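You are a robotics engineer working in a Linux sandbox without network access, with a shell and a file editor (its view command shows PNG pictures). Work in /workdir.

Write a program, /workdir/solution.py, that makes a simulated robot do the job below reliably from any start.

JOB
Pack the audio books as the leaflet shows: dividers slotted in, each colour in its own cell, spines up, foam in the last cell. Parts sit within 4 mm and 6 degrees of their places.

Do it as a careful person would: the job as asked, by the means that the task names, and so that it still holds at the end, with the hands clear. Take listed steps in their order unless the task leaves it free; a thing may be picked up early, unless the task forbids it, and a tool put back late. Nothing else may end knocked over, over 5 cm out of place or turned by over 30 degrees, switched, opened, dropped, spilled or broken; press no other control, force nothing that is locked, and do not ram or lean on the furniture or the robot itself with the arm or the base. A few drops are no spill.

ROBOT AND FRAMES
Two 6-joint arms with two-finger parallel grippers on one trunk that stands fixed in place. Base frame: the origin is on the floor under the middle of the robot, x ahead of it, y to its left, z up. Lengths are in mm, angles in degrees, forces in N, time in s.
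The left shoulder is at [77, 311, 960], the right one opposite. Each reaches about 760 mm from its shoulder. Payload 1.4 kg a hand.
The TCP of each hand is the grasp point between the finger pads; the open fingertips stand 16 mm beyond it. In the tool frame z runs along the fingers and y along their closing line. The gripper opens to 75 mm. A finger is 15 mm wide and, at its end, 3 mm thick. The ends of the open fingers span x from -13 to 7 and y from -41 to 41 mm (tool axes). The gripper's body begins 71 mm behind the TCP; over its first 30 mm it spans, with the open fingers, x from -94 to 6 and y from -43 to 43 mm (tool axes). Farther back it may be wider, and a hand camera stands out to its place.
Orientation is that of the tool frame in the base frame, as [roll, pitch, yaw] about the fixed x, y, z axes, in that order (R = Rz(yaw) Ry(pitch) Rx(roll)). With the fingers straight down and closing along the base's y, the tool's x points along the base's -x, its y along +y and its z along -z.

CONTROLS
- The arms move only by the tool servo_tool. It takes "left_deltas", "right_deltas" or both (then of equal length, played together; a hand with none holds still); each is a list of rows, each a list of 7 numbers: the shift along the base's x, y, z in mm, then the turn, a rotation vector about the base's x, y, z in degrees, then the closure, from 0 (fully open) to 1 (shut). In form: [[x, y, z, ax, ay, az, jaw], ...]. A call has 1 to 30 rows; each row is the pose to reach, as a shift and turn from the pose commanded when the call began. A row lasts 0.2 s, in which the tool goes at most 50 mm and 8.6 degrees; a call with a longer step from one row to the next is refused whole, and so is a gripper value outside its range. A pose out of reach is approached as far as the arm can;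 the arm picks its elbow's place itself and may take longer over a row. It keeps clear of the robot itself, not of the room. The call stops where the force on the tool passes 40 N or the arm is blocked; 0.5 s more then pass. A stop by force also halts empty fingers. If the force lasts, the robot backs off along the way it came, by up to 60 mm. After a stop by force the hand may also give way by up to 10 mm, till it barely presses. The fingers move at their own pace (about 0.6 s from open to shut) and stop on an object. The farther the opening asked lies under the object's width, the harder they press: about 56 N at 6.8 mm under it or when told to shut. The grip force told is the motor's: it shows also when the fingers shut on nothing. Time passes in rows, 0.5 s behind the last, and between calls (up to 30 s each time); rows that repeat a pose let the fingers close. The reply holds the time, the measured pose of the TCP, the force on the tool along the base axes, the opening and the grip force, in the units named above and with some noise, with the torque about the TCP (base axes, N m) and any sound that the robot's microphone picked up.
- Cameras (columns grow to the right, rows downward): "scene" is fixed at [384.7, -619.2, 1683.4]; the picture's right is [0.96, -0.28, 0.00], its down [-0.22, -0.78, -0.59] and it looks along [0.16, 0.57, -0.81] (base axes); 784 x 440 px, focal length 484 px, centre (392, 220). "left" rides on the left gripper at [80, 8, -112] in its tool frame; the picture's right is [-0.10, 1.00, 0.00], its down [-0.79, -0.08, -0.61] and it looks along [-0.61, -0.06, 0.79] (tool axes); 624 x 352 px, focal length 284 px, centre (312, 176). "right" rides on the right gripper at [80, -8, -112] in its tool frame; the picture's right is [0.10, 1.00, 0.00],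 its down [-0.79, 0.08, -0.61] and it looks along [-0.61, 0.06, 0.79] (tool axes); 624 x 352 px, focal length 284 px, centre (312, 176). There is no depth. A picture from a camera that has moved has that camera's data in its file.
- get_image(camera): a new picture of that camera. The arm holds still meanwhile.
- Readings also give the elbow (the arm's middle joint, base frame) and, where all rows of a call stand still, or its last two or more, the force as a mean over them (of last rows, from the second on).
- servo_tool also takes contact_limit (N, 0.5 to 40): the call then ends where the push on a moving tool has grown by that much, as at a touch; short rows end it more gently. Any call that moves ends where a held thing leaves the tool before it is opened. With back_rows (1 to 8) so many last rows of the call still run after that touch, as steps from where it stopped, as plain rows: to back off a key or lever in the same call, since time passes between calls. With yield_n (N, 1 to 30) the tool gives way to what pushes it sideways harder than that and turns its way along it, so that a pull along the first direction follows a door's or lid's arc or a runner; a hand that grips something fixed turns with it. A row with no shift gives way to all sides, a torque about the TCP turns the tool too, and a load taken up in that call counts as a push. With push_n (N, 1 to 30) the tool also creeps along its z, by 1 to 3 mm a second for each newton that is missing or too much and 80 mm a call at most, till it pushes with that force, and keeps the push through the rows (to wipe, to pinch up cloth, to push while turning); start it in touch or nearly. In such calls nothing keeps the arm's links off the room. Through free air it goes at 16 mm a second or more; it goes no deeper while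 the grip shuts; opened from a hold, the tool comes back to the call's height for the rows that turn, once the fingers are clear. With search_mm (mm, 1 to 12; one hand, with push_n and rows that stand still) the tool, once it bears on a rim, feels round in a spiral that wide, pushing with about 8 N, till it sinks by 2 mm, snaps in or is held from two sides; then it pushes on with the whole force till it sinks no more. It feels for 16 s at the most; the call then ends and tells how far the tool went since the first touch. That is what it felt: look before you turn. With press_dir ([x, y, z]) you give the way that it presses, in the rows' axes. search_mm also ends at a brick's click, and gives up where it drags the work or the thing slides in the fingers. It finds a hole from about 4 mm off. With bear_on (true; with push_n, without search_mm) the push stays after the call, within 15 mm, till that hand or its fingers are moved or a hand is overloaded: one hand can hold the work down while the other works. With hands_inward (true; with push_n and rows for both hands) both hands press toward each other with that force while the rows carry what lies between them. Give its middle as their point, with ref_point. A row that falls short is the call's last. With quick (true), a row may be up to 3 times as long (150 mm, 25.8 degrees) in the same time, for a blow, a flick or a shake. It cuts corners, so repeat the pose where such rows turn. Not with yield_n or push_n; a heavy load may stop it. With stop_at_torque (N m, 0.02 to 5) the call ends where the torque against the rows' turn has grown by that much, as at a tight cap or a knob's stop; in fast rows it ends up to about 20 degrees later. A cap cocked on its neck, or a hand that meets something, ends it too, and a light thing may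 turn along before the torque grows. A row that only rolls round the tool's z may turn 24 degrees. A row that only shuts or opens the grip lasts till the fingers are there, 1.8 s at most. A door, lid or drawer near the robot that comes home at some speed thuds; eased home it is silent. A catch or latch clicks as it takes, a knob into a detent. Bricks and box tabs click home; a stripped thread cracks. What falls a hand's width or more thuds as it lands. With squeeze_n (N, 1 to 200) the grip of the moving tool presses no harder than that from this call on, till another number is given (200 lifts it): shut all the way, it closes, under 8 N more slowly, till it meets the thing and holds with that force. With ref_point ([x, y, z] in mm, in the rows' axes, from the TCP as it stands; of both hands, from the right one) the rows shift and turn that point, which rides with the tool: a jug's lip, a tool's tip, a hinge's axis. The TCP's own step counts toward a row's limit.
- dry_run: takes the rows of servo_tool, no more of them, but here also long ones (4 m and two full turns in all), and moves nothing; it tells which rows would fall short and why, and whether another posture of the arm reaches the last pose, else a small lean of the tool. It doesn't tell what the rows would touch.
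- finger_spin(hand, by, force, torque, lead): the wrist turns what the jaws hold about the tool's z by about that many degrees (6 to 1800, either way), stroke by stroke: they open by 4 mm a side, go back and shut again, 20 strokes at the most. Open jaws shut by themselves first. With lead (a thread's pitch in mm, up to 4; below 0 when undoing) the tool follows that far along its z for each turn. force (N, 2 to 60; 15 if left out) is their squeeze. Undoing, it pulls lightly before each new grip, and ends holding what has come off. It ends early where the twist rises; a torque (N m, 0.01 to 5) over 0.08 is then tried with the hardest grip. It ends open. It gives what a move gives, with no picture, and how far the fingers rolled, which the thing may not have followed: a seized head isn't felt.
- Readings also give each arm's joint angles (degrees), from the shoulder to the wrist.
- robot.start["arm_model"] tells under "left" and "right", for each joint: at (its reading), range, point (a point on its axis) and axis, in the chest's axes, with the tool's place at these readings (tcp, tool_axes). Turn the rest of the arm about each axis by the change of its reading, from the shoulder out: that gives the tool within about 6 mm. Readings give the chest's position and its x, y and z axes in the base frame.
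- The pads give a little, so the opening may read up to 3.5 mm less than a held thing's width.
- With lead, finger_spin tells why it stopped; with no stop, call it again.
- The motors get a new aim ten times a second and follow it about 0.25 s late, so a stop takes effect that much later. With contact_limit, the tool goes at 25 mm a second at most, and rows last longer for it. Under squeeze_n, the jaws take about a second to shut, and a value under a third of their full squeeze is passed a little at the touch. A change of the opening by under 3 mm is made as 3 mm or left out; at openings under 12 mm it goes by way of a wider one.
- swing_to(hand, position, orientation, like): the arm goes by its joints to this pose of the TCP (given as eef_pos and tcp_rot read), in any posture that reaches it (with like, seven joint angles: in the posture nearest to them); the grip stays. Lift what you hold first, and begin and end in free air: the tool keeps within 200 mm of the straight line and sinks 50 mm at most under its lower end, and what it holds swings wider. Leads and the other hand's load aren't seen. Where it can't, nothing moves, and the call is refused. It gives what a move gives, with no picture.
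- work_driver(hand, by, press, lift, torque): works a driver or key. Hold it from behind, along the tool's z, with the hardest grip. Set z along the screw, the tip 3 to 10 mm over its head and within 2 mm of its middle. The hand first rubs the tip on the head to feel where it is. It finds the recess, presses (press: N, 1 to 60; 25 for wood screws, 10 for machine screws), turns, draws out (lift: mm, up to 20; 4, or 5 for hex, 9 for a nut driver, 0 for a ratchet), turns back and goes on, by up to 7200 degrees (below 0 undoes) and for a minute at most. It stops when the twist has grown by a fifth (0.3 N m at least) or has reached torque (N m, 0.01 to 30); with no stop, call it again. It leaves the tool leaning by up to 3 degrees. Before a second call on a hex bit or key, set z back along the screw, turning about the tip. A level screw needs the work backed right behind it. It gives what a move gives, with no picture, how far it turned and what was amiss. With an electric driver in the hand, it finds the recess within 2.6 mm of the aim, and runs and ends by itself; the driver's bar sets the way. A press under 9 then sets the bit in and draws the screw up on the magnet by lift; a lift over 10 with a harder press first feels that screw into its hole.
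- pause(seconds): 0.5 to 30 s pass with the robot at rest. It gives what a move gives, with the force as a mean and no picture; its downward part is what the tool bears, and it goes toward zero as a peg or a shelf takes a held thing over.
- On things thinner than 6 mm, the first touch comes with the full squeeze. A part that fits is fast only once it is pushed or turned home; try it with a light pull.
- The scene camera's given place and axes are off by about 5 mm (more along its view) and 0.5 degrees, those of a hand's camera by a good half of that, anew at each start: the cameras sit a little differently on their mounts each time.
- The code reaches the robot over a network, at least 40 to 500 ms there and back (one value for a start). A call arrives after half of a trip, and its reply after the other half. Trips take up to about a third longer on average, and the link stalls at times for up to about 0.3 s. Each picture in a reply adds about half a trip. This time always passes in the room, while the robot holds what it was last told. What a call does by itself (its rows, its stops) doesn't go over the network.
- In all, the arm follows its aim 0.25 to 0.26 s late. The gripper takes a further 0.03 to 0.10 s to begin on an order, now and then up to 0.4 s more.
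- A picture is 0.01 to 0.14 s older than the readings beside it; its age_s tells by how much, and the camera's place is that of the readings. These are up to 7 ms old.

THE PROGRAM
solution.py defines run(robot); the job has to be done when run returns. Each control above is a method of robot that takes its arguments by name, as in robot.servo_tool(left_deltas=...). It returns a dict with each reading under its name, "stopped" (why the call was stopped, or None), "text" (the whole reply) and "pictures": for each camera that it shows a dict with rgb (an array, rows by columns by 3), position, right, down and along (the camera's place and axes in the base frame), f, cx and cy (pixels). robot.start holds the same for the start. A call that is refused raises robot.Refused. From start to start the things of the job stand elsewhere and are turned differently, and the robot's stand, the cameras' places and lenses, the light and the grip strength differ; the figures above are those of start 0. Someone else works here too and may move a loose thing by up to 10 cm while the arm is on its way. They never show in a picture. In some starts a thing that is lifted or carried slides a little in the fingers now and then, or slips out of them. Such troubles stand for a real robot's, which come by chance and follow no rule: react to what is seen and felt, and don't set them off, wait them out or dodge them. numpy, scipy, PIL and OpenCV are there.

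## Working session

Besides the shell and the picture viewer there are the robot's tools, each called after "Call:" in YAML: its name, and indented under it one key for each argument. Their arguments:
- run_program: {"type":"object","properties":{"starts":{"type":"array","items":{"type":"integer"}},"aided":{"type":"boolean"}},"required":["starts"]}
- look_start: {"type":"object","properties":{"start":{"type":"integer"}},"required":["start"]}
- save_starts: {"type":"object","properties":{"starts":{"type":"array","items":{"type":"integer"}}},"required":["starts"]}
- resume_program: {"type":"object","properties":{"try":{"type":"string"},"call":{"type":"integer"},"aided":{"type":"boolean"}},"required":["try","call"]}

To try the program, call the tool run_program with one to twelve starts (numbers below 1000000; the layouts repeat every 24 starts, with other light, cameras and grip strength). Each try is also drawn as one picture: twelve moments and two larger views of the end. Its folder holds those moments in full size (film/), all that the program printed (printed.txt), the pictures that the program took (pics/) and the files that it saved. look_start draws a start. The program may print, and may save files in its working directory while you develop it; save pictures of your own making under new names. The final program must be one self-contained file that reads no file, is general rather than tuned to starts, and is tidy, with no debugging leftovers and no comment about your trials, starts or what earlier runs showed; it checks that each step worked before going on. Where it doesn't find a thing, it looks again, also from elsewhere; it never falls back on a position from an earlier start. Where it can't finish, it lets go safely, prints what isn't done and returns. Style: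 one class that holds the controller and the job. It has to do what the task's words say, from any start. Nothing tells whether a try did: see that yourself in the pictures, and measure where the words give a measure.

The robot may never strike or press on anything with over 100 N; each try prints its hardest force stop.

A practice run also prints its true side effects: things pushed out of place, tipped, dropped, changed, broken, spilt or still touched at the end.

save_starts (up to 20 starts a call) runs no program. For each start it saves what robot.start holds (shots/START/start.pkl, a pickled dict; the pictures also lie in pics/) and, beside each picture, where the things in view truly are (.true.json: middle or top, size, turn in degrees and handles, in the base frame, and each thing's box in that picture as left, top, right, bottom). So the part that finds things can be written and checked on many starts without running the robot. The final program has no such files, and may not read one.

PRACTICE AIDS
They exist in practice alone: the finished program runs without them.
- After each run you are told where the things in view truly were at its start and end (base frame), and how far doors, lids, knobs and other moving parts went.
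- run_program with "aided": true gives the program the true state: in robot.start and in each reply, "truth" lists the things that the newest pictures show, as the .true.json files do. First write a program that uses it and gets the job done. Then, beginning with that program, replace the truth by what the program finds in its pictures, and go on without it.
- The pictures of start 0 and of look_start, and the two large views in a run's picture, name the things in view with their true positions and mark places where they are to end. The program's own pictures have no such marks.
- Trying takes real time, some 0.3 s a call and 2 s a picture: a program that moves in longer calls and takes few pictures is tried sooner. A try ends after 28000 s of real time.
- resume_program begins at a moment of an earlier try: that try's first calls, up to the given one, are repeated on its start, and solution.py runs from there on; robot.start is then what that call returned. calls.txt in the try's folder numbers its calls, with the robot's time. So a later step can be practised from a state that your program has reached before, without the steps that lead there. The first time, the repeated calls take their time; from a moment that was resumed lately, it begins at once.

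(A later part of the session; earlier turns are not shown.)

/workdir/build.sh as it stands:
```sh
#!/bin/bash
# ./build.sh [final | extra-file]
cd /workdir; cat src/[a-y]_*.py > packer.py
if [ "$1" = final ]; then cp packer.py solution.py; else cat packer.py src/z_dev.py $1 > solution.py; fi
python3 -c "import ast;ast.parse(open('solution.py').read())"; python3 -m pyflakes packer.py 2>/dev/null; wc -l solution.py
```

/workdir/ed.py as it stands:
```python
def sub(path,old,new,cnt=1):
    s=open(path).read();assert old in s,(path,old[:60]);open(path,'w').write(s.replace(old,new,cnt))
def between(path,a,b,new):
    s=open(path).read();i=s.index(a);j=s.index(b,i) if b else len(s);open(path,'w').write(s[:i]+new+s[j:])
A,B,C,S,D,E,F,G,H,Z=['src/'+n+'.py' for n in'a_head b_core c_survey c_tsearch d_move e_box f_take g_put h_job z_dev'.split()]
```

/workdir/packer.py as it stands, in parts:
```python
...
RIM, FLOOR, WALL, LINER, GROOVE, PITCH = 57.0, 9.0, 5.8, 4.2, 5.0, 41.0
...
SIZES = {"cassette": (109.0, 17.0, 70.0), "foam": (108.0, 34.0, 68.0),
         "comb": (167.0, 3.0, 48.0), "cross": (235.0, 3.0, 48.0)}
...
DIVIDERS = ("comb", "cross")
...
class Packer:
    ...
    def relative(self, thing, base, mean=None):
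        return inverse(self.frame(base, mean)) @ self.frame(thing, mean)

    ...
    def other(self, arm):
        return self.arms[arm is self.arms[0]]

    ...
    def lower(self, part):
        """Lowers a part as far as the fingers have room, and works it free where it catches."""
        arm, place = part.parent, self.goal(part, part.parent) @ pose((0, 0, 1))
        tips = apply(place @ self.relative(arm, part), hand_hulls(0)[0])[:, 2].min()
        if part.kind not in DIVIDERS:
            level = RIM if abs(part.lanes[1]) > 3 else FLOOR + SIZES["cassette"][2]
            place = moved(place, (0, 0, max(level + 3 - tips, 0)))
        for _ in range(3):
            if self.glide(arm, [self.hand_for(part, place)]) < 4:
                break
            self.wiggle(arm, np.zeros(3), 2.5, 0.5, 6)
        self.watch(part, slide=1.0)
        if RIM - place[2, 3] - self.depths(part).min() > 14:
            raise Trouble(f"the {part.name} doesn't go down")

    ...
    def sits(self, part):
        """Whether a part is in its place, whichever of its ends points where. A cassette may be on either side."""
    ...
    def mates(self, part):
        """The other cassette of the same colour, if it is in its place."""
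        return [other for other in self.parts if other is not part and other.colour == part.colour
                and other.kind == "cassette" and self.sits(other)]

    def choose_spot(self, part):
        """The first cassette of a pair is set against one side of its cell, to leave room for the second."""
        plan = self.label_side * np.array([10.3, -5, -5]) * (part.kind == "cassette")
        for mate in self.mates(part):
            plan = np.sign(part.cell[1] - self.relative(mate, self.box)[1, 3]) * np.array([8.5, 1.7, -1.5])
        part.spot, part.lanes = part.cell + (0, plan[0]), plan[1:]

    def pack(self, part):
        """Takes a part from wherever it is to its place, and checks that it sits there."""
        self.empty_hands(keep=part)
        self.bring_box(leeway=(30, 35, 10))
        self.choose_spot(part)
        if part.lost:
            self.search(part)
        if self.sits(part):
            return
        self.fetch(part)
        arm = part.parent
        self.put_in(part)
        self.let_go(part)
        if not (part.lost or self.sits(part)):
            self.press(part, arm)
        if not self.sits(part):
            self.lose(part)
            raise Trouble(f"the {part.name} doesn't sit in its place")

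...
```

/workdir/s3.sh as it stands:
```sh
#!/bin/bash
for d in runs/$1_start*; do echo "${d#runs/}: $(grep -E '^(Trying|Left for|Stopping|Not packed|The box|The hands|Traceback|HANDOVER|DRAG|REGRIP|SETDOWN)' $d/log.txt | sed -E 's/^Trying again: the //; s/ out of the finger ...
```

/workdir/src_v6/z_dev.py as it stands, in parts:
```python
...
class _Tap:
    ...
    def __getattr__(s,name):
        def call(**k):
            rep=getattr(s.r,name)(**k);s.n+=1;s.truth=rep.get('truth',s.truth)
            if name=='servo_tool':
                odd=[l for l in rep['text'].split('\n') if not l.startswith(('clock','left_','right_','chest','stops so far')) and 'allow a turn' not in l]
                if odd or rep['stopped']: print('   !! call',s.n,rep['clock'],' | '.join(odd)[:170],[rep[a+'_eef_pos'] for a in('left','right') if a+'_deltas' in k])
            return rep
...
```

Call:
run_program:
  starts: [432,433,434,435,436,437,438,439,440,441,442,443]

```text
start 432: the program ran to its end; ended at 1211 s after 549 calls; force stops 0; side effects: none; picture: runs/042_start432/film.png
truly, at the start (base frame, mm): cassette box middle [622.0, 27.0, 768.0], turned -96.0 degrees; comb divider middle [445.0, 392.0, 770.0], turned 0.0 degrees; cross divider middle [445.0, 432.0, 770.0], turned 0.0 degrees; cross divider middle [445.0, -332.0, 770.0], turned 0.0 degrees; cross divider middle [445.0, -372.0, 770.0], turned 0.0 degrees; boxed cassette middle [379.0, -205.0, 781.0], turned -90.0 degrees; boxed cassette middle [511.0, 345.0, 781.0], turned -90.0 degrees; boxed cassette middle [511.0, -285.0, 781.0], turned -90.0 degrees; boxed cassette middle [511.0, 305.0, 781.0], turned -90.0 degrees; boxed cassette middle [379.0, -245.0, 781.0], turned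 -90.0 degrees; boxed cassette middle [379.0, 345.0, 781.0], turned -90.0 degrees; boxed cassette middle [379.0, -285.0, 781.0], turned -90.0 degrees; boxed cassette middle [511.0, 265.0, 781.0], turned -90.0 degrees; boxed cassette middle [379.0, 305.0, 781.0], turned -90.0 degrees; boxed cassette middle [511.0, -205.0, 781.0], turned -90.0 degrees; boxed cassette middle [379.0, -165.0, 781.0], turned -90.0 degrees
truly, at the end (base frame, mm): cassette box middle [411.0, -11.0, 768.0], turned -89.0 degrees; comb divider middle [412.0, -11.0, 773.0], turned -90.0 degrees; cross divider middle [412.0, -53.0, 773.0], turned 1.0 degrees; boxed cassette middle [469.0, 59.0, 784.0], turned -89.0 degrees; boxed cassette middle [469.0, 40.0, 784.0], turned -89.0 degrees; boxed cassette middle [468.0, 17.0, 784.0], turned -89.0 degrees; boxed cassette middle [468.0, -1.0, 784.0], turned -89.0 degrees; boxed cassette middle [470.0, -24.0, 784.0], turned -90.0 degrees; boxed cassette middle [469.0, -42.0, 784.0], turned -89.0 degrees; boxed cassette middle [470.0, -63.0, 784.0], turned -90.0 degrees; boxed cassette middle [469.0, -81.0, 784.0], turned -90.0 degrees; boxed cassette middle [355.0, 39.0, 784.0], turned -90.0 degrees; boxed cassette middle [353.0, 58.0, 784.0], turned -90.0 degrees; boxed cassette middle [353.0, -2.0, 784.0], turned -89.0 degrees; boxed cassette middle [354.0, 16.0, 784.0], turned -90.0 degrees; boxed cassette middle [356.0, -43.0, 784.0], turned -89.0 degrees

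start 433: the program ran to its end; ended at 1117 s after 577 calls; force stops 0; side effects: none; picture: runs/042_start433/film.png
truly, at the start (base frame, mm): cassette box middle [697.0, -3.0, 768.0], turned 92.0 degrees; comb divider middle [495.0, 392.0, 770.0], turned 0.0 degrees; cross divider middle [495.0, 432.0, 770.0], turned 0.0 degrees; cross divider middle [495.0, -332.0, 770.0], turned 0.0 degrees; cross divider middle [495.0, -372.0, 770.0], turned 0.0 degrees; boxed cassette middle [429.0, -205.0, 781.0], turned -90.0 degrees; boxed cassette middle [561.0, 345.0, 781.0], turned -90.0 degrees; boxed cassette middle [561.0, -285.0, 781.0], turned -90.0 degrees; boxed cassette middle [561.0, 305.0, 781.0], turned -90.0 degrees; boxed cassette middle [429.0, -245.0, 781.0], turned -90.0 degrees; boxed cassette middle [429.0, 345.0, 781.0], turned -90.0 degrees; boxed cassette middle [429.0, -285.0, 781.0], turned -90.0 degrees; boxed cassette middle [561.0, 265.0, 781.0], turned -90.0 degrees; boxed cassette middle [429.0, 305.0, 781.0], turned -90.0 degrees; boxed cassette middle [561.0, -205.0, 781.0], turned -90.0 degrees; boxed cassette middle [429.0, -165.0, 781.0], turned -90.0 degrees
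truly, at the end (base frame, mm): cassette box middle [455.0, -2.0, 768.0], turned 88.0 degrees; comb divider middle [453.0, -1.0, 773.0], turned -92.0 degrees; boxed cassette middle [395.0, -71.0, 784.0], turned -91.0 degrees; boxed cassette middle [396.0, -52.0, 784.0], turned -92.0 degrees; boxed cassette middle [395.0, -29.0, 784.0], turned -92.0 degrees; boxed cassette middle [396.0, -11.0, 784.0], turned -92.0 degrees; boxed cassette middle [396.0, 11.0, 784.0], turned -92.0 degrees; boxed cassette middle [397.0, 30.0, 784.0], turned -91.0 degrees; boxed cassette middle [397.0, 53.0, 784.0], turned -92.0 degrees; boxed cassette middle [398.0, 70.0, 784.0], turned -92.0 degrees; boxed cassette middle [509.0, -55.0, 784.0], turned -92.0 degrees; boxed cassette middle [510.0, -74.0, 784.0], turned -91.0 degrees; boxed cassette middle [512.0, -13.0, 784.0], turned -91.0 degrees; boxed cassette middle [510.0, -33.0, 784.0], turned -91.0 degrees; boxed cassette middle [513.0, 28.0, 784.0], turned -92.0 degrees; boxed cassette middle [513.0, 8.0, 784.0], turned -92.0 degrees

start 434: the program ran to its end; ended at 1285 s after 602 calls; force stops 0; side effects: none; picture: runs/042_start434/film.png
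truly, at the start (base frame, mm): cassette box middle [597.0, 65.0, 768.0], turned -87.0 degrees; comb divider middle [495.0, 441.0, 770.0], turned 0.0 degrees; cross divider middle [495.0, 481.0, 770.0], turned 0.0 degrees; cross divider middle [495.0, -282.0, 770.0], turned 0.0 degrees; cross divider middle [495.0, -322.0, 770.0], turned 0.0 degrees; boxed cassette middle [429.0, -155.0, 781.0], turned -90.0 degrees; boxed cassette middle [561.0, 394.0, 781.0], turned -90.0 degrees; boxed cassette middle [561.0, -235.0, 781.0], turned -90.0 degrees; boxed cassette middle [561.0, 354.0, 781.0], turned -90.0 degrees; boxed cassette middle [429.0, -195.0, 781.0], turned -90.0 degrees; boxed cassette middle [429.0, 394.0, 781.0], turned -90.0 degrees; boxed cassette middle [429.0, -235.0, 781.0], turned -90.0 degrees; boxed cassette middle [561.0, 314.0, 781.0], turned -90.0 degrees; boxed cassette middle [429.0, 354.0, 781.0], turned -90.0 degrees; boxed cassette middle [561.0, -155.0, 781.0], turned -90.0 degrees; boxed cassette middle [429.0, -115.0, 781.0], turned -90.0 degrees
truly, at the end (base frame, mm): cassette box middle [452.0, 20.0, 768.0], turned -89.0 degrees; comb divider middle [453.0, 20.0, 773.0], turned -89.0 degrees; cross divider middle [453.0, 19.0, 773.0], turned 1.0 degrees; cross divider middle [454.0, -22.0, 773.0], turned 1.0 degrees; boxed cassette middle [510.0, 92.0, 784.0], turned -89.0 degrees; boxed cassette middle [510.0, 72.0, 784.0], turned -89.0 degrees; boxed cassette middle [510.0, 50.0, 784.0], turned -89.0 degrees; boxed cassette middle [511.0, 31.0, 784.0], turned -89.0 degrees; boxed cassette middle [510.0, 10.0, 784.0], turned -89.0 degrees; boxed cassette middle [511.0, -10.0, 784.0], turned -89.0 degrees; boxed cassette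 middle [512.0, -31.0, 784.0], turned -89.0 degrees; boxed cassette middle [512.0, -49.0, 784.0], turned -89.0 degrees; boxed cassette middle [394.0, 71.0, 784.0], turned -90.0 degrees; boxed cassette middle [395.0, 88.0, 784.0], turned -90.0 degrees; boxed cassette middle [393.0, 28.0, 784.0], turned -89.0 degrees; boxed cassette middle [394.0, 47.0, 784.0], turned -90.0 degrees

start 435: the program ran to its end; ended at 1095 s after 579 calls; force stops 0; side effects: none; picture: runs/042_start435/film.png
truly, at the start (base frame, mm): cassette box middle [623.0, 49.0, 768.0], turned -101.0 degrees; comb divider middle [495.0, 392.0, 770.0], turned 0.0 degrees; cross divider middle [495.0, 432.0, 770.0], turned 0.0 degrees; cross divider middle [495.0, -332.0, 770.0], turned 0.0 degrees; cross divider middle [495.0, -372.0, 770.0], turned 0.0 degrees; boxed cassette middle [429.0, -205.0, 781.0], turned -90.0 degrees; boxed cassette middle [561.0, 345.0, 781.0], turned -90.0 degrees; boxed cassette middle [561.0, -285.0, 781.0], turned -90.0 degrees; boxed cassette middle [561.0, 305.0, 781.0], turned -90.0 degrees; boxed cassette middle [429.0, -245.0, 781.0], turned -90.0 degrees; boxed cassette middle [429.0, 345.0, 781.0], turned -90.0 degrees; boxed cassette middle [429.0, -285.0, 781.0], turned -90.0 degrees; boxed cassette middle [561.0, 265.0, 781.0], turned -90.0 degrees; boxed cassette middle [429.0, 305.0, 781.0], turned -90.0 degrees; boxed cassette middle [561.0, -205.0, 781.0], turned -90.0 degrees; boxed cassette middle [429.0, -165.0, 781.0], turned -90.0 degrees
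truly, at the end (base frame, mm): cassette box middle [451.0, 1.0, 768.0], turned -90.0 degrees; comb divider middle [452.0, 0.0, 773.0], turned -90.0 degrees; cross divider middle [451.0, 0.0, 773.0], turned 0.0 degrees; cross divider middle [451.0, -41.0, 773.0], turned 0.0 degrees; boxed cassette middle [508.0, 70.0, 784.0], turned -91.0 degrees; boxed cassette middle [510.0, 52.0, 784.0], turned -91.0 degrees; boxed cassette middle [509.0, 29.0, 784.0], turned -90.0 degrees; boxed cassette middle [509.0, 11.0, 784.0], turned -90.0 degrees; boxed cassette middle [510.0, -10.0, 784.0], turned -90.0 degrees; boxed cassette middle [508.0, -30.0, 784.0], turned -90.0 degrees; boxed cassette middle [510.0, -52.0, 784.0], turned -90.0 degrees; boxed cassette middle [510.0, -70.0, 784.0], turned -90.0 degrees; boxed cassette middle [395.0, 51.0, 784.0], turned -90.0 degrees; boxed cassette middle [395.0, 70.0, 784.0], turned -91.0 degrees; boxed cassette middle [392.0, 11.0, 784.0], turned -90.0 degrees; boxed cassette middle [394.0, 30.0, 784.0], turned -90.0 degrees

start 436: the program ran to its end; ended at 1047 s after 550 calls; force stops 0; side effects: none; picture: runs/042_start436/film.png
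truly, at the start (base frame, mm): cassette box middle [619.0, 57.0, 768.0], turned -78.0 degrees; comb divider middle [445.0, 442.0, 770.0], turned 0.0 degrees; cross divider middle [445.0, 482.0, 770.0], turned 0.0 degrees; cross divider middle [445.0, -282.0, 770.0], turned 0.0 degrees; cross divider middle [445.0, -322.0, 770.0], turned 0.0 degrees; boxed cassette middle [379.0, -155.0, 781.0], turned -90.0 degrees; boxed cassette middle [511.0, 395.0, 781.0], turned -90.0 degrees; boxed cassette middle [511.0, -235.0, 781.0], turned -90.0 degrees; boxed cassette middle [511.0, 355.0, 781.0], turned -90.0 degrees; boxed cassette middle [379.0, -195.0, 781.0], turned -90.0 degrees; boxed cassette middle [379.0, 395.0, 781.0], turned -90.0 degrees; boxed cassette middle [379.0, -235.0, 781.0], turned -90.0 degrees; boxed cassette middle [511.0, 315.0, 781.0], turned -90.0 degrees; boxed cassette middle [379.0, 355.0, 781.0], turned -90.0 degrees; boxed cassette middle [511.0, -155.0, 781.0], turned -90.0 degrees; boxed cassette middle [379.0, -115.0, 781.0], turned -90.0 degrees
truly, at the end (base frame, mm): cassette box middle [411.0, 22.0, 768.0], turned -89.0 degrees; comb divider middle [413.0, 22.0, 773.0], turned -89.0 degrees; cross divider middle [411.0, 63.0, 773.0], turned 1.0 degrees; cross divider middle [413.0, -20.0, 773.0], turned 1.0 degrees; boxed cassette middle [468.0, 93.0, 784.0], turned -90.0 degrees; boxed cassette middle [470.0, 75.0, 784.0], turned -90.0 degrees; boxed cassette middle [469.0, 50.0, 784.0], turned -90.0 degrees; boxed cassette middle [470.0, 33.0, 784.0], turned -90.0 degrees; boxed cassette middle [470.0, 11.0, 784.0], turned -90.0 degrees; boxed cassette middle [471.0, -9.0, 784.0], turned -90.0 degrees; boxed cassette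 middle [471.0, -31.0, 784.0], turned -90.0 degrees; boxed cassette middle [471.0, -48.0, 784.0], turned -89.0 degrees; boxed cassette middle [356.0, 75.0, 784.0], turned -89.0 degrees; boxed cassette middle [352.0, 92.0, 784.0], turned -89.0 degrees; boxed cassette middle [353.0, 30.0, 784.0], turned -89.0 degrees; boxed cassette middle [354.0, 47.0, 784.0], turned -89.0 degrees

start 437: the program ran to its end; ended at 1174 s after 576 calls; force stops 0; side effects: none; picture: runs/042_start437/film.png
truly, at the start (base frame, mm): cassette box middle [635.0, 62.0, 768.0], turned -108.0 degrees; comb divider middle [495.0, 442.0, 770.0], turned 0.0 degrees; cross divider middle [495.0, 482.0, 770.0], turned 0.0 degrees; cross divider middle [495.0, -282.0, 770.0], turned 0.0 degrees; cross divider middle [495.0, -322.0, 770.0], turned 0.0 degrees; boxed cassette middle [429.0, -155.0, 781.0], turned -90.0 degrees; boxed cassette middle [561.0, 395.0, 781.0], turned -90.0 degrees; boxed cassette middle [561.0, -235.0, 781.0], turned -90.0 degrees; boxed cassette middle [561.0, 355.0, 781.0], turned -90.0 degrees; boxed cassette middle [429.0, -195.0, 781.0], turned -90.0 degrees; boxed cassette middle [429.0, 395.0, 781.0], turned -90.0 degrees; boxed cassette middle [429.0, -235.0, 781.0], turned -90.0 degrees; boxed cassette middle [561.0, 315.0, 781.0], turned -90.0 degrees; boxed cassette middle [429.0, 355.0, 781.0], turned -90.0 degrees; boxed cassette middle [561.0, -155.0, 781.0], turned -90.0 degrees; boxed cassette middle [429.0, -115.0, 781.0], turned -90.0 degrees
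truly, at the end (base frame, mm): cassette box middle [450.0, 16.0, 768.0], turned -90.0 degrees; comb divider middle [451.0, 17.0, 773.0], turned -89.0 degrees; cross divider middle [451.0, 16.0, 773.0], turned 0.0 degrees; cross divider middle [452.0, -25.0, 773.0], turned 0.0 degrees; boxed cassette middle [506.0, 87.0, 784.0], turned -90.0 degrees; boxed cassette middle [509.0, 69.0, 784.0], turned -89.0 degrees; boxed cassette middle [508.0, 44.0, 784.0], turned -90.0 degrees; boxed cassette middle [509.0, 26.0, 784.0], turned -90.0 degrees; boxed cassette middle [508.0, 4.0, 784.0], turned -89.0 degrees; boxed cassette middle [510.0, -14.0, 784.0], turned -90.0 degrees; boxed cassette middle [509.0, -37.0, 784.0], turned -90.0 degrees; boxed cassette middle [508.0, -54.0, 784.0], turned -90.0 degrees; boxed cassette middle [394.0, 68.0, 784.0], turned -90.0 degrees; boxed cassette middle [391.0, 86.0, 784.0], turned -89.0 degrees; boxed cassette middle [393.0, 26.0, 784.0], turned -90.0 degrees; boxed cassette middle [393.0, 46.0, 784.0], turned -90.0 degrees

start 438: the program ran to its end; ended at 1059 s after 547 calls; force stops 0; side effects: none; picture: runs/042_start438/film.png
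truly, at the start (base frame, mm): cassette box middle [598.0, 41.0, 768.0], turned -106.0 degrees; comb divider middle [395.0, 392.0, 770.0], turned 0.0 degrees; cross divider middle [395.0, 432.0, 770.0], turned 0.0 degrees; cross divider middle [395.0, -332.0, 770.0], turned 0.0 degrees; cross divider middle [395.0, -372.0, 770.0], turned 0.0 degrees; boxed cassette middle [329.0, -205.0, 781.0], turned -90.0 degrees; boxed cassette middle [461.0, 345.0, 781.0], turned -90.0 degrees; boxed cassette middle [461.0, -285.0, 781.0], turned -90.0 degrees; boxed cassette middle [461.0, 305.0, 781.0], turned -90.0 degrees; boxed cassette middle [329.0, -245.0, 781.0], turned -90.0 degrees; boxed cassette middle [329.0, 345.0, 781.0], turned -90.0 degrees; boxed cassette middle [329.0, -285.0, 781.0], turned -90.0 degrees; boxed cassette middle [461.0, 265.0, 781.0], turned -90.0 degrees; boxed cassette middle [329.0, 305.0, 781.0], turned -90.0 degrees; boxed cassette middle [461.0, -205.0, 781.0], turned -90.0 degrees; boxed cassette middle [329.0, -165.0, 781.0], turned -90.0 degrees
truly, at the end (base frame, mm): cassette box middle [413.0, 9.0, 768.0], turned -89.0 degrees; comb divider middle [414.0, 9.0, 773.0], turned -89.0 degrees; cross divider middle [413.0, 9.0, 773.0], turned 1.0 degrees; boxed cassette middle [470.0, 80.0, 784.0], turned -90.0 degrees; boxed cassette middle [472.0, 60.0, 784.0], turned -89.0 degrees; boxed cassette middle [472.0, 40.0, 784.0], turned -89.0 degrees; boxed cassette middle [472.0, 21.0, 784.0], turned -89.0 degrees; boxed cassette middle [472.0, -1.0, 784.0], turned -89.0 degrees; boxed cassette middle [473.0, -22.0, 784.0], turned -89.0 degrees; boxed cassette middle [474.0, -43.0, 784.0], turned -89.0 degrees; boxed cassette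 middle [472.0, -61.0, 784.0], turned -89.0 degrees; boxed cassette middle [355.0, 59.0, 784.0], turned -89.0 degrees; boxed cassette middle [355.0, 78.0, 784.0], turned -89.0 degrees; boxed cassette middle [355.0, 17.0, 784.0], turned -89.0 degrees; boxed cassette middle [355.0, 37.0, 784.0], turned -89.0 degrees; boxed cassette middle [356.0, -23.0, 784.0], turned -89.0 degrees

start 439: the program ran to its end; ended at 1242 s after 614 calls; force stops 0; side effects: none; picture: runs/042_start439/film.png
truly, at the start (base frame, mm): cassette box middle [646.0, 90.0, 768.0], turned -89.0 degrees; comb divider middle [495.0, 442.0, 770.0], turned 0.0 degrees; cross divider middle [495.0, 482.0, 770.0], turned 0.0 degrees; cross divider middle [495.0, -282.0, 770.0], turned 0.0 degrees; cross divider middle [495.0, -322.0, 770.0], turned 0.0 degrees; boxed cassette middle [429.0, -155.0, 781.0], turned -90.0 degrees; boxed cassette middle [561.0, 395.0, 781.0], turned -90.0 degrees; boxed cassette middle [561.0, -235.0, 781.0], turned -90.0 degrees; boxed cassette middle [561.0, 355.0, 781.0], turned -90.0 degrees; boxed cassette middle [429.0, -195.0, 781.0], turned -90.0 degrees; boxed cassette middle [429.0, 395.0, 781.0], turned -90.0 degrees; boxed cassette middle [429.0, -235.0, 781.0], turned -90.0 degrees; boxed cassette middle [561.0, 315.0, 781.0], turned -90.0 degrees; boxed cassette middle [429.0, 355.0, 781.0], turned -90.0 degrees; boxed cassette middle [561.0, -155.0, 781.0], turned -90.0 degrees; boxed cassette middle [429.0, -115.0, 781.0], turned -90.0 degrees
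truly, at the end (base frame, mm): cassette box middle [453.0, 22.0, 768.0], turned -89.0 degrees; comb divider middle [454.0, 21.0, 773.0], turned -89.0 degrees; cross divider middle [454.0, 21.0, 773.0], turned 1.0 degrees; cross divider middle [454.0, -20.0, 773.0], turned 1.0 degrees; boxed cassette middle [511.0, 93.0, 784.0], turned -89.0 degrees; boxed cassette middle [511.0, 76.0, 784.0], turned -89.0 degrees; boxed cassette middle [510.0, 51.0, 784.0], turned -89.0 degrees; boxed cassette middle [512.0, 32.0, 784.0], turned -89.0 degrees; boxed cassette middle [511.0, 10.0, 784.0], turned -89.0 degrees; boxed cassette middle [513.0, -9.0, 784.0], turned -89.0 degrees; boxed cassette middle [512.0, -31.0, 784.0], turned -89.0 degrees; boxed cassette middle [513.0, -48.0, 784.0], turned -89.0 degrees; boxed cassette middle [396.0, 73.0, 784.0], turned -89.0 degrees; boxed cassette middle [395.0, 91.0, 784.0], turned -89.0 degrees; boxed cassette middle [395.0, 30.0, 784.0], turned -89.0 degrees; boxed cassette middle [394.0, 49.0, 784.0], turned -89.0 degrees

start 440: the program ran to its end; ended at 1066 s after 521 calls; force stops 0; side effects: none; picture: runs/042_start440/film.png
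truly, at the start (base frame, mm): cassette box middle [589.0, 17.0, 768.0], turned -97.0 degrees; comb divider middle [395.0, 392.0, 770.0], turned 0.0 degrees; cross divider middle [395.0, 432.0, 770.0], turned 0.0 degrees; cross divider middle [395.0, -332.0, 770.0], turned 0.0 degrees; cross divider middle [395.0, -372.0, 770.0], turned 0.0 degrees; boxed cassette middle [329.0, -205.0, 781.0], turned -90.0 degrees; boxed cassette middle [461.0, 345.0, 781.0], turned -90.0 degrees; boxed cassette middle [461.0, -285.0, 781.0], turned -90.0 degrees; boxed cassette middle [461.0, 305.0, 781.0], turned -90.0 degrees; boxed cassette middle [329.0, -245.0, 781.0], turned -90.0 degrees; boxed cassette middle [329.0, 345.0, 781.0], turned -90.0 degrees; boxed cassette middle [329.0, -285.0, 781.0], turned -90.0 degrees; boxed cassette middle [461.0, 265.0, 781.0], turned -90.0 degrees; boxed cassette middle [329.0, 305.0, 781.0], turned -90.0 degrees; boxed cassette middle [461.0, -205.0, 781.0], turned -90.0 degrees; boxed cassette middle [329.0, -165.0, 781.0], turned -90.0 degrees
truly, at the end (base frame, mm): cassette box middle [416.0, 2.0, 768.0], turned -90.0 degrees; comb divider middle [416.0, 2.0, 773.0], turned -90.0 degrees; cross divider middle [417.0, 1.0, 773.0], turned 0.0 degrees; cross divider middle [416.0, -40.0, 773.0], turned 0.0 degrees; boxed cassette middle [472.0, 72.0, 784.0], turned -91.0 degrees; boxed cassette middle [474.0, 54.0, 784.0], turned -90.0 degrees; boxed cassette middle [472.0, 31.0, 784.0], turned -90.0 degrees; boxed cassette middle [475.0, 12.0, 784.0], turned -90.0 degrees; boxed cassette middle [475.0, -10.0, 784.0], turned -90.0 degrees; boxed cassette middle [475.0, -29.0, 784.0], turned -90.0 degrees; boxed cassette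 middle [474.0, -51.0, 784.0], turned -90.0 degrees; boxed cassette middle [473.0, -69.0, 784.0], turned -90.0 degrees; boxed cassette middle [359.0, 54.0, 784.0], turned -90.0 degrees; boxed cassette middle [358.0, 72.0, 784.0], turned -90.0 degrees; boxed cassette middle [358.0, 12.0, 784.0], turned -90.0 degrees; boxed cassette middle [359.0, 31.0, 784.0], turned -90.0 degrees

start 441: the program ran to its end; ended at 1042 s after 532 calls; force stops 0; side effects: none; picture: runs/042_start441/film.png
truly, at the start (base frame, mm): cassette box middle [647.0, 32.0, 768.0], turned 87.0 degrees; comb divider middle [495.0, 392.0, 770.0], turned 0.0 degrees; cross divider middle [495.0, 432.0, 770.0], turned 0.0 degrees; cross divider middle [495.0, -332.0, 770.0], turned 0.0 degrees; cross divider middle [495.0, -372.0, 770.0], turned 0.0 degrees; boxed cassette middle [429.0, -205.0, 781.0], turned -90.0 degrees; boxed cassette middle [561.0, 345.0, 781.0], turned -90.0 degrees; boxed cassette middle [561.0, -285.0, 781.0], turned -90.0 degrees; boxed cassette middle [561.0, 305.0, 781.0], turned -90.0 degrees; boxed cassette middle [429.0, -245.0, 781.0], turned -90.0 degrees; boxed cassette middle [429.0, 345.0, 781.0], turned -90.0 degrees; boxed cassette middle [429.0, -285.0, 781.0], turned -90.0 degrees; boxed cassette middle [561.0, 265.0, 781.0], turned -90.0 degrees; boxed cassette middle [429.0, 305.0, 781.0], turned -90.0 degrees; boxed cassette middle [561.0, -205.0, 781.0], turned -90.0 degrees; boxed cassette middle [429.0, -165.0, 781.0], turned -90.0 degrees
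truly, at the end (base frame, mm): cassette box middle [451.0, 6.0, 768.0], turned 89.0 degrees; comb divider middle [449.0, 7.0, 773.0], turned -91.0 degrees; cross divider middle [450.0, 6.0, 773.0], turned -1.0 degrees; cross divider middle [450.0, -34.0, 773.0], turned -1.0 degrees; boxed cassette middle [392.0, -63.0, 784.0], turned -91.0 degrees; boxed cassette middle [391.0, -44.0, 784.0], turned -91.0 degrees; boxed cassette middle [391.0, -20.0, 784.0], turned -90.0 degrees; boxed cassette middle [393.0, -3.0, 784.0], turned -91.0 degrees; boxed cassette middle [393.0, 20.0, 784.0], turned -91.0 degrees; boxed cassette middle [393.0, 38.0, 784.0], turned -91.0 degrees; boxed cassette middle [392.0, 60.0, 784.0], turned -91.0 degrees; boxed cassette middle [392.0, 77.0, 784.0], turned -91.0 degrees; boxed cassette middle [508.0, -45.0, 784.0], turned -91.0 degrees; boxed cassette middle [508.0, -65.0, 784.0], turned -90.0 degrees; boxed cassette middle [509.0, -5.0, 784.0], turned -91.0 degrees; boxed cassette middle [508.0, -24.0, 784.0], turned -91.0 degrees

start 442: the program ran to its end; ended at 1207 s after 628 calls; force stops 0; side effects: none; picture: runs/042_start442/film.png
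truly, at the start (base frame, mm): cassette box middle [636.0, 51.0, 768.0], turned -91.0 degrees; comb divider middle [495.0, 442.0, 770.0], turned 0.0 degrees; cross divider middle [495.0, 482.0, 770.0], turned 0.0 degrees; cross divider middle [495.0, -282.0, 770.0], turned 0.0 degrees; cross divider middle [495.0, -322.0, 770.0], turned 0.0 degrees; boxed cassette middle [429.0, -155.0, 781.0], turned -90.0 degrees; boxed cassette middle [561.0, 395.0, 781.0], turned -90.0 degrees; boxed cassette middle [561.0, -235.0, 781.0], turned -90.0 degrees; boxed cassette middle [561.0, 355.0, 781.0], turned -90.0 degrees; boxed cassette middle [429.0, -195.0, 781.0], turned -90.0 degrees; boxed cassette middle [429.0, 395.0, 781.0], turned -90.0 degrees; boxed cassette middle [429.0, -235.0, 781.0], turned -90.0 degrees; boxed cassette middle [561.0, 315.0, 781.0], turned -90.0 degrees; boxed cassette middle [429.0, 355.0, 781.0], turned -90.0 degrees; boxed cassette middle [561.0, -155.0, 781.0], turned -90.0 degrees; boxed cassette middle [429.0, -115.0, 781.0], turned -90.0 degrees
truly, at the end (base frame, mm): cassette box middle [451.0, 24.0, 768.0], turned -89.0 degrees; comb divider middle [452.0, 24.0, 773.0], turned -89.0 degrees; cross divider middle [450.0, 65.0, 773.0], turned 1.0 degrees; cross divider middle [450.0, 24.0, 773.0], turned 1.0 degrees; cross divider middle [452.0, -18.0, 773.0], turned 1.0 degrees; boxed cassette middle [506.0, 96.0, 784.0], turned -89.0 degrees; boxed cassette middle [508.0, 79.0, 784.0], turned -89.0 degrees; boxed cassette middle [509.0, 55.0, 784.0], turned -89.0 degrees; boxed cassette middle [510.0, 36.0, 784.0], turned -89.0 degrees; boxed cassette middle [510.0, 13.0, 784.0], turned -89.0 degrees; boxed cassette middle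 [508.0, -6.0, 784.0], turned -89.0 degrees; boxed cassette middle [510.0, -28.0, 784.0], turned -89.0 degrees; boxed cassette middle [509.0, -46.0, 784.0], turned -89.0 degrees; boxed cassette middle [393.0, 74.0, 784.0], turned -89.0 degrees; boxed cassette middle [391.0, 93.0, 784.0], turned -89.0 degrees; boxed cassette middle [393.0, 33.0, 784.0], turned -89.0 degrees

start 443: the program ran to its end; ended at 1032 s after 536 calls; force stops 0; side effects: none; picture: runs/042_start443/film.png
truly, at the start (base frame, mm): cassette box middle [597.0, 41.0, 768.0], turned -99.0 degrees; comb divider middle [395.0, 442.0, 770.0], turned 0.0 degrees; cross divider middle [395.0, 482.0, 770.0], turned 0.0 degrees; cross divider middle [395.0, -282.0, 770.0], turned 0.0 degrees; cross divider middle [395.0, -322.0, 770.0], turned 0.0 degrees; boxed cassette middle [329.0, -155.0, 781.0], turned -90.0 degrees; boxed cassette middle [461.0, 395.0, 781.0], turned -90.0 degrees; boxed cassette middle [461.0, -235.0, 781.0], turned -90.0 degrees; boxed cassette middle [461.0, 355.0, 781.0], turned -90.0 degrees; boxed cassette middle [329.0, -195.0, 781.0], turned -90.0 degrees; boxed cassette middle [329.0, 395.0, 781.0], turned -90.0 degrees; boxed cassette middle [329.0, -235.0, 781.0], turned -90.0 degrees; boxed cassette middle [461.0, 315.0, 781.0], turned -90.0 degrees; boxed cassette middle [329.0, 355.0, 781.0], turned -90.0 degrees; boxed cassette middle [461.0, -155.0, 781.0], turned -90.0 degrees; boxed cassette middle [329.0, -115.0, 781.0], turned -90.0 degrees
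truly, at the end (base frame, mm): cassette box middle [410.0, 24.0, 768.0], turned -88.0 degrees; comb divider middle [410.0, 23.0, 773.0], turned -87.0 degrees; cross divider middle [409.0, 23.0, 773.0], turned 2.0 degrees; cross divider middle [412.0, -18.0, 773.0], turned 2.0 degrees; boxed cassette middle [463.0, 96.0, 784.0], turned -88.0 degrees; boxed cassette middle [467.0, 77.0, 784.0], turned -88.0 degrees; boxed cassette middle [465.0, 52.0, 784.0], turned -88.0 degrees; boxed cassette middle [468.0, 35.0, 784.0], turned -88.0 degrees; boxed cassette middle [467.0, 13.0, 784.0], turned -88.0 degrees; boxed cassette middle [470.0, -6.0, 784.0], turned -88.0 degrees; boxed cassette middle [470.0, -28.0, 784.0], turned -88.0 degrees; boxed cassette middle [471.0, -45.0, 784.0], turned -88.0 degrees; boxed cassette middle [352.0, 72.0, 784.0], turned -88.0 degrees; boxed cassette middle [349.0, 91.0, 784.0], turned -88.0 degrees; boxed cassette middle [352.0, 31.0, 784.0], turned -88.0 degrees; boxed cassette middle [352.0, 51.0, 784.0], turned -88.0 degrees
```

```bash
cd /workdir; ./s3.sh 042
```

```text
042_start432: white slipped;OK;
042_start433: SETDOWN foam;OK;
042_start434: cross divider isn't where it was;SETDOWN yellow;right rack isn't where it was;OK;
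042_start435: far end of the comb divider doesn't go in;OK;
042_start436: red slipped;OK;
042_start437: box isn't where it was;SETDOWN foam;OK;
042_start438: red slipped;OK;
042_start439: green caught on the rim;SETDOWN foam;OK;
042_start440: OK;
042_start441: OK;
042_start442: 2 far end of the cross divider doesn't go in;SETDOWN foam;foam has slid between the fingers;SETDOWN foam;OK;
042_start443: OK;
```

```bash
cd /workdir; ls runs/038_start356/pics | tail -4; head -c 600 runs/038_start356/calls.txt; for d in runs/0[0-3]*; do n=${d#runs/}; n=${n%%_*}; if [ $((10#$n)) -ge 7 ] && [ $((10#$n)) -le 37 ]; then rm -rf $d/pics $d/fit*.pkl $d/view*.png; fi; done; du -sh runs; grep -l "true" runs/042_start436/* 2>/dev/null | head -3; cat runs/042_start436/printed.txt | head; grep FINAL runs/042_start436/log.txt | cut -c1-900
```

```text
649_left.json
649_left.png
652_right.json
652_right.png
1 0.1 s get_image
2 4.8 s servo_tool
3 4.9 s get_image
4 12.6 s servo_tool
5 15.3 s servo_tool
6 15.4 s get_image
7 19.9 s servo_tool
8 20.0 s get_image
9 24.0 s servo_tool
10 24.1 s get_image
11 28.7 s servo_tool
12 28.8 s get_image
13 33.3 s servo_tool
14 36.8 s servo_tool
15 36.9 s get_image
16 41.1 s servo_tool
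17 41.2 s get_image
18 45.7 s servo_tool
19 45.8 s get_image
20 50.5 s servo_tool
21 50.6 s get_image
22 55.5 s dry_run
23 59.7 s servo_tool
24 64.8 s servo_tool
25 64.9 s get_image
26 66.5 s servo_tool
27 68.0 s servo_tool
28 71.2 s servo_tool
29 72.4 s servo_tool
30 74.0 s servo_t17G	runs
runs/042_start436/solution.py
FINAL pur 0.48 0 [2.1 0.7 0.3] | pur 0.80 0 [-0.8 -1.   1.1] | whi 0.52 0 [0.3 3.5 0.2] | gre 0.70 0 [2.9 1.8 1.2] | yel 0.72 0 [-0.1  0.6 -1.2] | blu 0.69 0 [-0.6  0.9  0.5] | red 0.54 0 [-0.8  1.7  1.1] | com 0.64 0 [-0.4  0.4  0.2] | cro nan 0 [0.6 0.1 1.7] | ora 0.93 0 [-0.5  0.5  0.5] | red 0.69 0 [-0.5 -1.6 -0.4] | gre 0.60 0 [-0.1  1.5  0.9] | blu 0.76 0 [-1.2  1.   1.9] | ora 0.87 0 [ 0.1 -0.9  2. ] | whi 0.58 0 [ 0.4 -0.2 -0. ] | yel 0.81 0 [-0.6 -0.5  0.2] | cro nan 0 [ 0.  -0.8  2.9] | cro nan 0 [-0.5  0.   1.8] | foa 0.77 0 [ 3.  -0.2 -1.2]
```

View /workdir/start0/pics/000_scene.png

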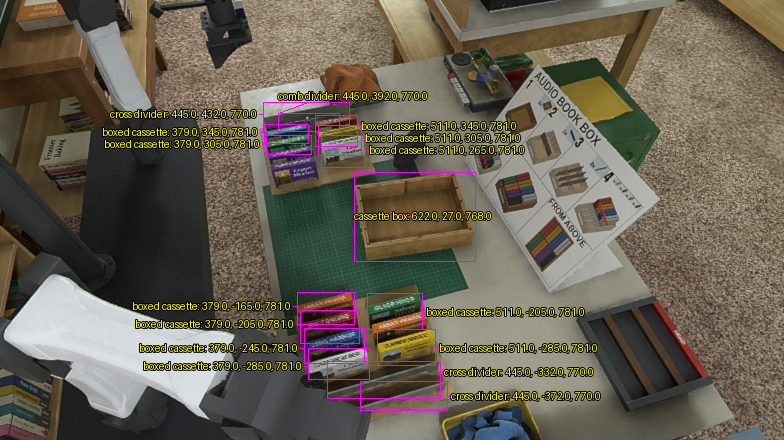

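```bash
cd /workdir; cat > tr1.txt <<'E'
420 410 19 -88 464 89 468 72 466 51 469 33 469 9 471 -9 472 -30 472 -49 350 70 350 87 352 28 352 45 355 -14
421 446 17 91 387 -53 388 -35 387 -13 386 7 386 29 388 48 386 70 386 87 503 -33 503 -51 502 8 504 -10
422 418 3 89 358 -67 358 -49 358 -25 358 -7 359 16 359 34 359 57 359 74 473 -49 475 -66 474 -7 474 -24 475 31 474 14
423 450 13 -90 508 82 510 64 509 40 509 23 509 2 510 -19 507 -41 509 -58 394 64 392 83 393 23 394 43
424 459 22 -89 516 91 517 74 516 50 518 33 518 9 518 -9 519 -31 519 -48 403 72 402 89 403 31 402 51
425 455 -2 90 397 -72 396 -53 396 -30 396 -12 397 10 396 29 396 50 396 68 512 -52 514 -71 514 -11 510 -29
426 413 7 -89 471 78 470 59 472 35 471 18 473 -7 472 -24 471 -45 472 -63 357 58 355 77 354 16 357 34 357 -25
427 412 22 92 356 -49 355 -31 355 -9 353 10 353 34 352 52 351 74 351 91 471 -27 472 -45 469 15 469 -6
428 453 20 -89 510 89 511 71 510 48 511 30 512 8 511 -12 513 -33 511 -51 394 70 397 89 396 29 395 48
429 457 22 -88 513 92 514 75 516 50 516 33 516 9 517 -8 516 -30 516 -48 399 71 398 90 400 29 400 48
430 455 3 -91 513 72 513 53 514 30 514 12 514 -11 514 -30 513 -51 512 -69 400 54 397 73 397 13 398 32
431 452 23 -88 507 94 509 75 509 54 511 35 509 13 512 -7 513 -28 512 -46 392 72 392 90 394 32 393 51
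432 411 -11 -89 469 59 469 40 468 17 468 -1 470 -24 469 -42 470 -63 469 -81 355 39 353 58 353 -2 354 16 356 -43
433 455 -2 88 395 -71 396 -52 395 -29 396 -11 396 11 397 30 397 53 398 70 509 -55 510 -74 512 -13 510 -33 513 28 513 8
434 452 20 -89 510 92 510 72 510 50 511 31 510 10 511 -10 512 -31 512 -49 394 71 395 88 393 28 394 47
435 451 1 -90 508 70 510 52 509 29 509 11 510 -10 508 -30 510 -52 510 -70 395 51 395 70 392 11 394 30
436 411 22 -89 468 93 470 75 469 50 470 33 470 11 471 -9 471 -31 471 -48 356 75 352 92 353 30 354 47
437 450 16 -90 506 87 509 69 508 44 509 26 508 4 510 -14 509 -37 508 -54 394 68 391 86 393 26 393 46
438 413 9 -89 470 80 472 60 472 40 472 21 472 -1 473 -22 474 -43 472 -61 355 59 355 78 355 17 355 37 356 -23
439 453 22 -89 511 93 511 76 510 51 512 32 511 10 513 -9 512 -31 513 -48 396 73 395 91 395 30 394 49
440 416 2 -90 472 72 474 54 472 31 475 12 475 -10 475 -29 474 -51 473 -69 359 54 358 72 358 12 359 31
441 451 6 89 392 -63 391 -44 391 -20 393 -3 393 20 393 38 392 60 392 77 508 -45 508 -65 509 -5 508 -24
442 451 24 -89 506 96 508 79 509 55 510 36 510 13 508 -6 510 -28 509 -46 393 74 391 93 393 33
443 410 24 -88 463 96 467 77 465 52 468 35 467 13 470 -6 470 -28 471 -45 352 72 349 91 352 31 352 51
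E
cat > tol.py <<'E'
import numpy as np,sys
D=[]
for l in open(sys.argv[1]):
    v=list(map(float,l.split()));P=np.array(v[4:]).reshape(-1,2)-v[1:3];a=np.radians((v[3]+180)%180-90)
    z=(P[:,0]+1j*P[:,1])*np.exp(-1j*a);cy=np.round((z.imag-20.5)/41)*41+20.5
    for k,(q,c) in enumerate(zip(z,cy)): D.append((v[0],k,q.real-np.sign(q.real)*57.9,abs(q.imag-c),q.imag-c))
D=np.array(D);print(len(D),'x',np.percentile(D[:,2],[0,2,10,50,90,98,100]).round(1),'|y|',np.percentile(D[:,3],[0,2,10,50,90,98,100]).round(1))
for nom in (8.5,9,9.5):
    d=np.hypot(D[:,2],D[:,3]-nom);print(nom,np.sort(d)[-8:].round(1),np.percentile(d,[50,90]).round(1))
print(D[np.argsort(-np.hypot(D[:,2],D[:,3]-9.25))[:10]].round(1))
for k in range(12): m=D[:,1]==k;print(k,D[m,2].mean().round(1),D[m,2].std().round(1),D[m,3].mean().round(1),D[m,3].std().round(1))
E
python3 tol.py tr1.txt
```

```text
295 x [-2.9 -2.1 -1.6  0.3  1.7  2.4  3.8] |y| [ 5.4  6.3  7.5  9.5 11.5 11.6 12.5]
8.5 [3.6 3.6 3.6 3.7 3.7 3.8 3.9 4. ] [2.  3.2]
9 [3.6 3.8 3.8 3.8 4.  4.  4.1 4.1] [1.7 2.8]
9.5 [4.1 4.2 4.2 4.2 4.3 4.4 4.4 4.6] [1.8 3. ]
[[429.    2.    2.    5.4   5.4]
 [426.    4.    1.8   5.5   5.5]
 [436.    8.    3.8   7.5  -7.5]
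 [443.    2.   -2.    5.6   5.6]
 [422.   11.   -1.4   5.5  -5.5]
 [425.   11.   -2.9   6.5  -6.5]
 [436.   11.    1.3   5.5   5.5]
 [429.    4.    0.6   5.4   5.4]
 [424.    9.    2.1   6.5   6.5]
 [428.    5.   -0.5  12.5 -12.5]]
0 -0.3 1.2 8.1 1.0
1 0.5 1.0 10.2 1.0
2 -0.2 1.1 7.6 1.2
3 0.4 1.1 10.5 0.8
4 0.2 1.0 7.9 1.2
5 0.4 1.2 11.0 0.8
6 0.1 1.3 8.3 0.8
7 -0.3 1.1 9.3 0.6
8 0.8 1.6 10.3 1.0
9 0.4 1.2 8.1 0.8
10 -0.0 1.0 10.9 0.6
11 0.3 1.3 8.0 1.1
```

```bash
cd /workdir; cat > t33.py <<'E'
import numpy as np,sys,glob,re
rows=[]
for l in open(sys.argv[1]):
    v=list(map(float,l.split()));P=np.array(v[4:]).reshape(-1,2)-v[1:3];a=np.radians((v[3]+180)%180-90)
    z=(P[:,0]+1j*P[:,1])*np.exp(-1j*a)
    d=sorted(glob.glob(f'runs/*_start{int(v[0])}'))[-1];L=[x for x in open(d+'/log.txt') if not x.startswith('      ')]
    seen={};cnt={}
    for i,x in enumerate(L):
        if x.startswith('INSPECT') and 'cassette' in x and 'True' in x and L[i-1].startswith('   seen'):
            f=lambda s:np.array([list(map(float,x.split())) for x in re.findall(r'\[(.*?)\]',s)[:2]])
            e=f(L[i-1]);g=f(L[i-2]);m=e.mean(0);col=x.split()[1];cnt[col]=cnt.get(col,0)+1
            q=z[np.argmin(abs(z-(m[0]+1j*m[1])))]
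            if abs(q-(m[0]+1j*m[1]))>7: continue
            cy=np.round((m[1]-20.5)/41)*41+20.5;s=np.sign(m[1]-cy);cx=np.sign(m[0])*57.9
            ins=np.array(list(map(float,re.findall(r'\[(.*?)\]',x)[0].split())))
            rows.append((v[0],cnt[col],g.mean(0)[0]-cx,m[0]-cx,q.real-cx,s*(g.mean(0)[1]-cy),s*(m[1]-cy),s*(q.imag-cy),m[2]-9,s*(e[1,1]-e[0,1]),e[1,2]-e[0,2],ins[0],s*ins[1]))
R=np.array(rows);np.set_printoptions(precision=2,suppress=True,linewidth=160)
for k in (1,2):
    r=R[R[:,1]==k];print('n',k,len(r),'[glide x, seen x, true x, glide y, seen y, true y, height, dy, dz, insx, insy]');print(' mean',r[:,2:].mean(0));print(' sd  ',r[:,2:].std(0))
    print(' corr with true x',np.corrcoef(r[:,2:].T)[2]);print(' corr with true y',np.corrcoef(r[:,2:].T)[5])
print(R[(R[:,7]<6.6)].round(1))
E
python3 t33.py tr1.txt
```

```text
n 1 150 [glide x, seen x, true x, glide y, seen y, true y, height, dy, dz, insx, insy]
 mean [ 0.02  0.06  0.32 10.2   9.43 10.36  2.23 -0.03  0.42  0.14 -0.68]
 sd   [0.93 1.1  1.25 1.15 1.43 0.98 1.85 0.43 0.94 0.78 0.82]
 corr with true x [ 0.47  0.63  1.    0.1  -0.13  0.06  0.28 -0.29  0.02  0.52 -0.34]
 corr with true y [ 0.03 -0.08  0.06  0.38  0.31  1.   -0.12  0.11 -0.22 -0.08  0.15]
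n 2 144 [glide x, seen x, true x, glide y, seen y, true y, height, dy, dz, insx, insy]
 mean [ 0.1  -0.14  0.08  8.33  8.19  8.   21.91 -0.15  0.34 -0.18  0.11]
 sd   [1.03 1.15 1.21 0.92 0.96 1.04 2.33 0.45 0.74 0.84 0.53]
 corr with true x [ 0.4   0.41  1.   -0.14 -0.12  0.01  0.02 -0.4   0.19  0.32  0.22]
 corr with true y [ 0.07  0.02  0.01  0.31  0.34  1.    0.08  0.05 -0.05 -0.    0.15]
[[420.    2.   -1.   -2.   -1.5   7.8   5.8   6.6  25.2  -0.7   0.7  -1.    0.1]
 [422.    2.    0.8   0.2   0.3   9.4   8.7   6.5  25.9   0.2   0.4   0.3  -0.3]
 [422.    2.   -0.1  -0.4  -1.4   8.7   8.4   5.5  18.5   0.1  -0.3  -0.    0.7]
 [423.    2.   -0.7  -1.1   1.1   7.8   7.9   6.5  22.1   0.   -0.8  -0.6   0.3]
 [424.    2.   -0.2  -0.4   0.3   7.3   7.8   6.5  21.7  -0.1   1.2  -0.9  -0.4]
 [424.    2.    0.7   1.1  -0.4   7.    7.9   6.5  24.   -0.1   1.5  -0.5   0.3]
 [424.    2.    0.2  -0.1   0.9   6.6   7.    6.5  21.7  -0.3   0.2  -0.3   1. ]
 [424.    2.    1.8   1.4   2.1   8.7   9.2   6.5  16.6  -0.2   0.5   1.2   0.1]
 [425.    2.   -0.9   0.   -2.9   7.4   7.5   6.5  22.2   0.3   0.3  -1.4  -0.3]
 [426.    2.   -0.5  -0.9   1.6   6.5   6.5   6.5  18.7  -0.2   0.   -0.   -0.5]
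 [426.    2.    0.1  -1.1   1.8   6.5   6.2   5.5  19.4  -0.3  -0.1   0.1  -1.6]
 [427.    2.    1.1   1.2  -0.6   7.6   7.5   6.4  21.6   0.4   1.    1.7  -0.7]
 [428.    2.   -1.5  -2.5   0.3   8.2   8.    6.5  20.2  -0.1  -0.6  -1.8   0.6]
 [428.    2.   -0.8  -1.8  -0.4   7.6   7.8   6.5  21.5  -0.5   0.2   0.2  -0.1]
 [429.    2.   -0.1  -1.3   0.5   7.8   8.8   6.5  21.   -0.5   0.3  -1.   -0.1]
 [429.    2.    0.   -0.1   2.    8.1   8.2   5.4  20.4  -0.3   1.2   0.    0.4]
 [429.    2.    0.4   1.    0.6   9.1   8.5   5.4  22.7  -0.4   1.4  -1.3  -0. ]
 [432.    2.   -0.8  -1.1  -0.4   7.8   8.    6.5  20.2   0.3  -0.3   0.1   0.3]
 [432.    2.   -0.1   0.4   0.9   8.    7.8   6.5  16.   -0.5   0.3  -0.5  -0.8]
 [436.    2.   -1.2  -1.    0.6   7.4   7.1   6.5  21.2   0.1   0.7  -0.4  -0.2]
 [436.    2.    1.4   0.7   1.3   7.    7.    5.5  22.8  -0.8   0.3  -0.6   0.7]
 [441.    2.    1.    0.1  -1.6   8.4   8.    6.5  20.6  -0.7   0.4  -0.9   0.2]
 [443.    2.   -1.9  -0.5  -2.    8.2   7.    5.6  24.2  -0.2   0.3  -0.3  -0. ]]
```

```bash
cd /workdir; python3 - <<'E'
from ed import *
between(H,'    def choose_spot(','    def pack(','''    def choose_spot(self, part):
        """The cassettes of a pair are set against the two sides of their cell.

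        The lanes tell how far beside its spot a part passes the tops of its neighbours, and the rim.
        """
        side, lanes = self.label_side * (part.kind == "cassette"), np.array([-5, -5])
        for mate in self.mates(part):
            side, lanes = np.sign(part.cell[1] - self.relative(mate, self.box)[1, 3]), np.array([0, -3.3])
        part.spot, part.lanes = part.cell + (0, 10.3 * side), side * lanes

''')
sub(G,'''            level = RIM if abs(part.lanes[1]) > 3 else FLOOR + SIZES["cassette"][2]
''','''            hemmed = any(other.kind not in DIVIDERS and self.sits(other)
                         and np.all(np.abs(other.spot - part.spot) < 35) for other in self.parts)
            level = FLOOR + SIZES["cassette"][2] if hemmed else RIM
''',1)
E
./build.sh; python3 lint.py packer.py | tail -3
```

```text
2257 solution.py
unused methods Packer ['__init__']
attrs never read []
long [] triple blank 0 double in class 0
```

```bash
cd /workdir; python3 - <<'E'
from ed import *
sub(Z,"rep=getattr(s.r,name)(**k);s.n+=1;s.truth=rep.get('truth',s.truth)","rep=getattr(s.r,name)(**k);s.n+=1;s.truth=rep.get('truth',s.truth)\n            if name=='get_image' and 'truth' in rep: open('truth.txt','a').write(repr((s.n,k['camera'],rep['truth']))+'\\n')",1)
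E
./build.sh
```

```text
2258 solution.py
```

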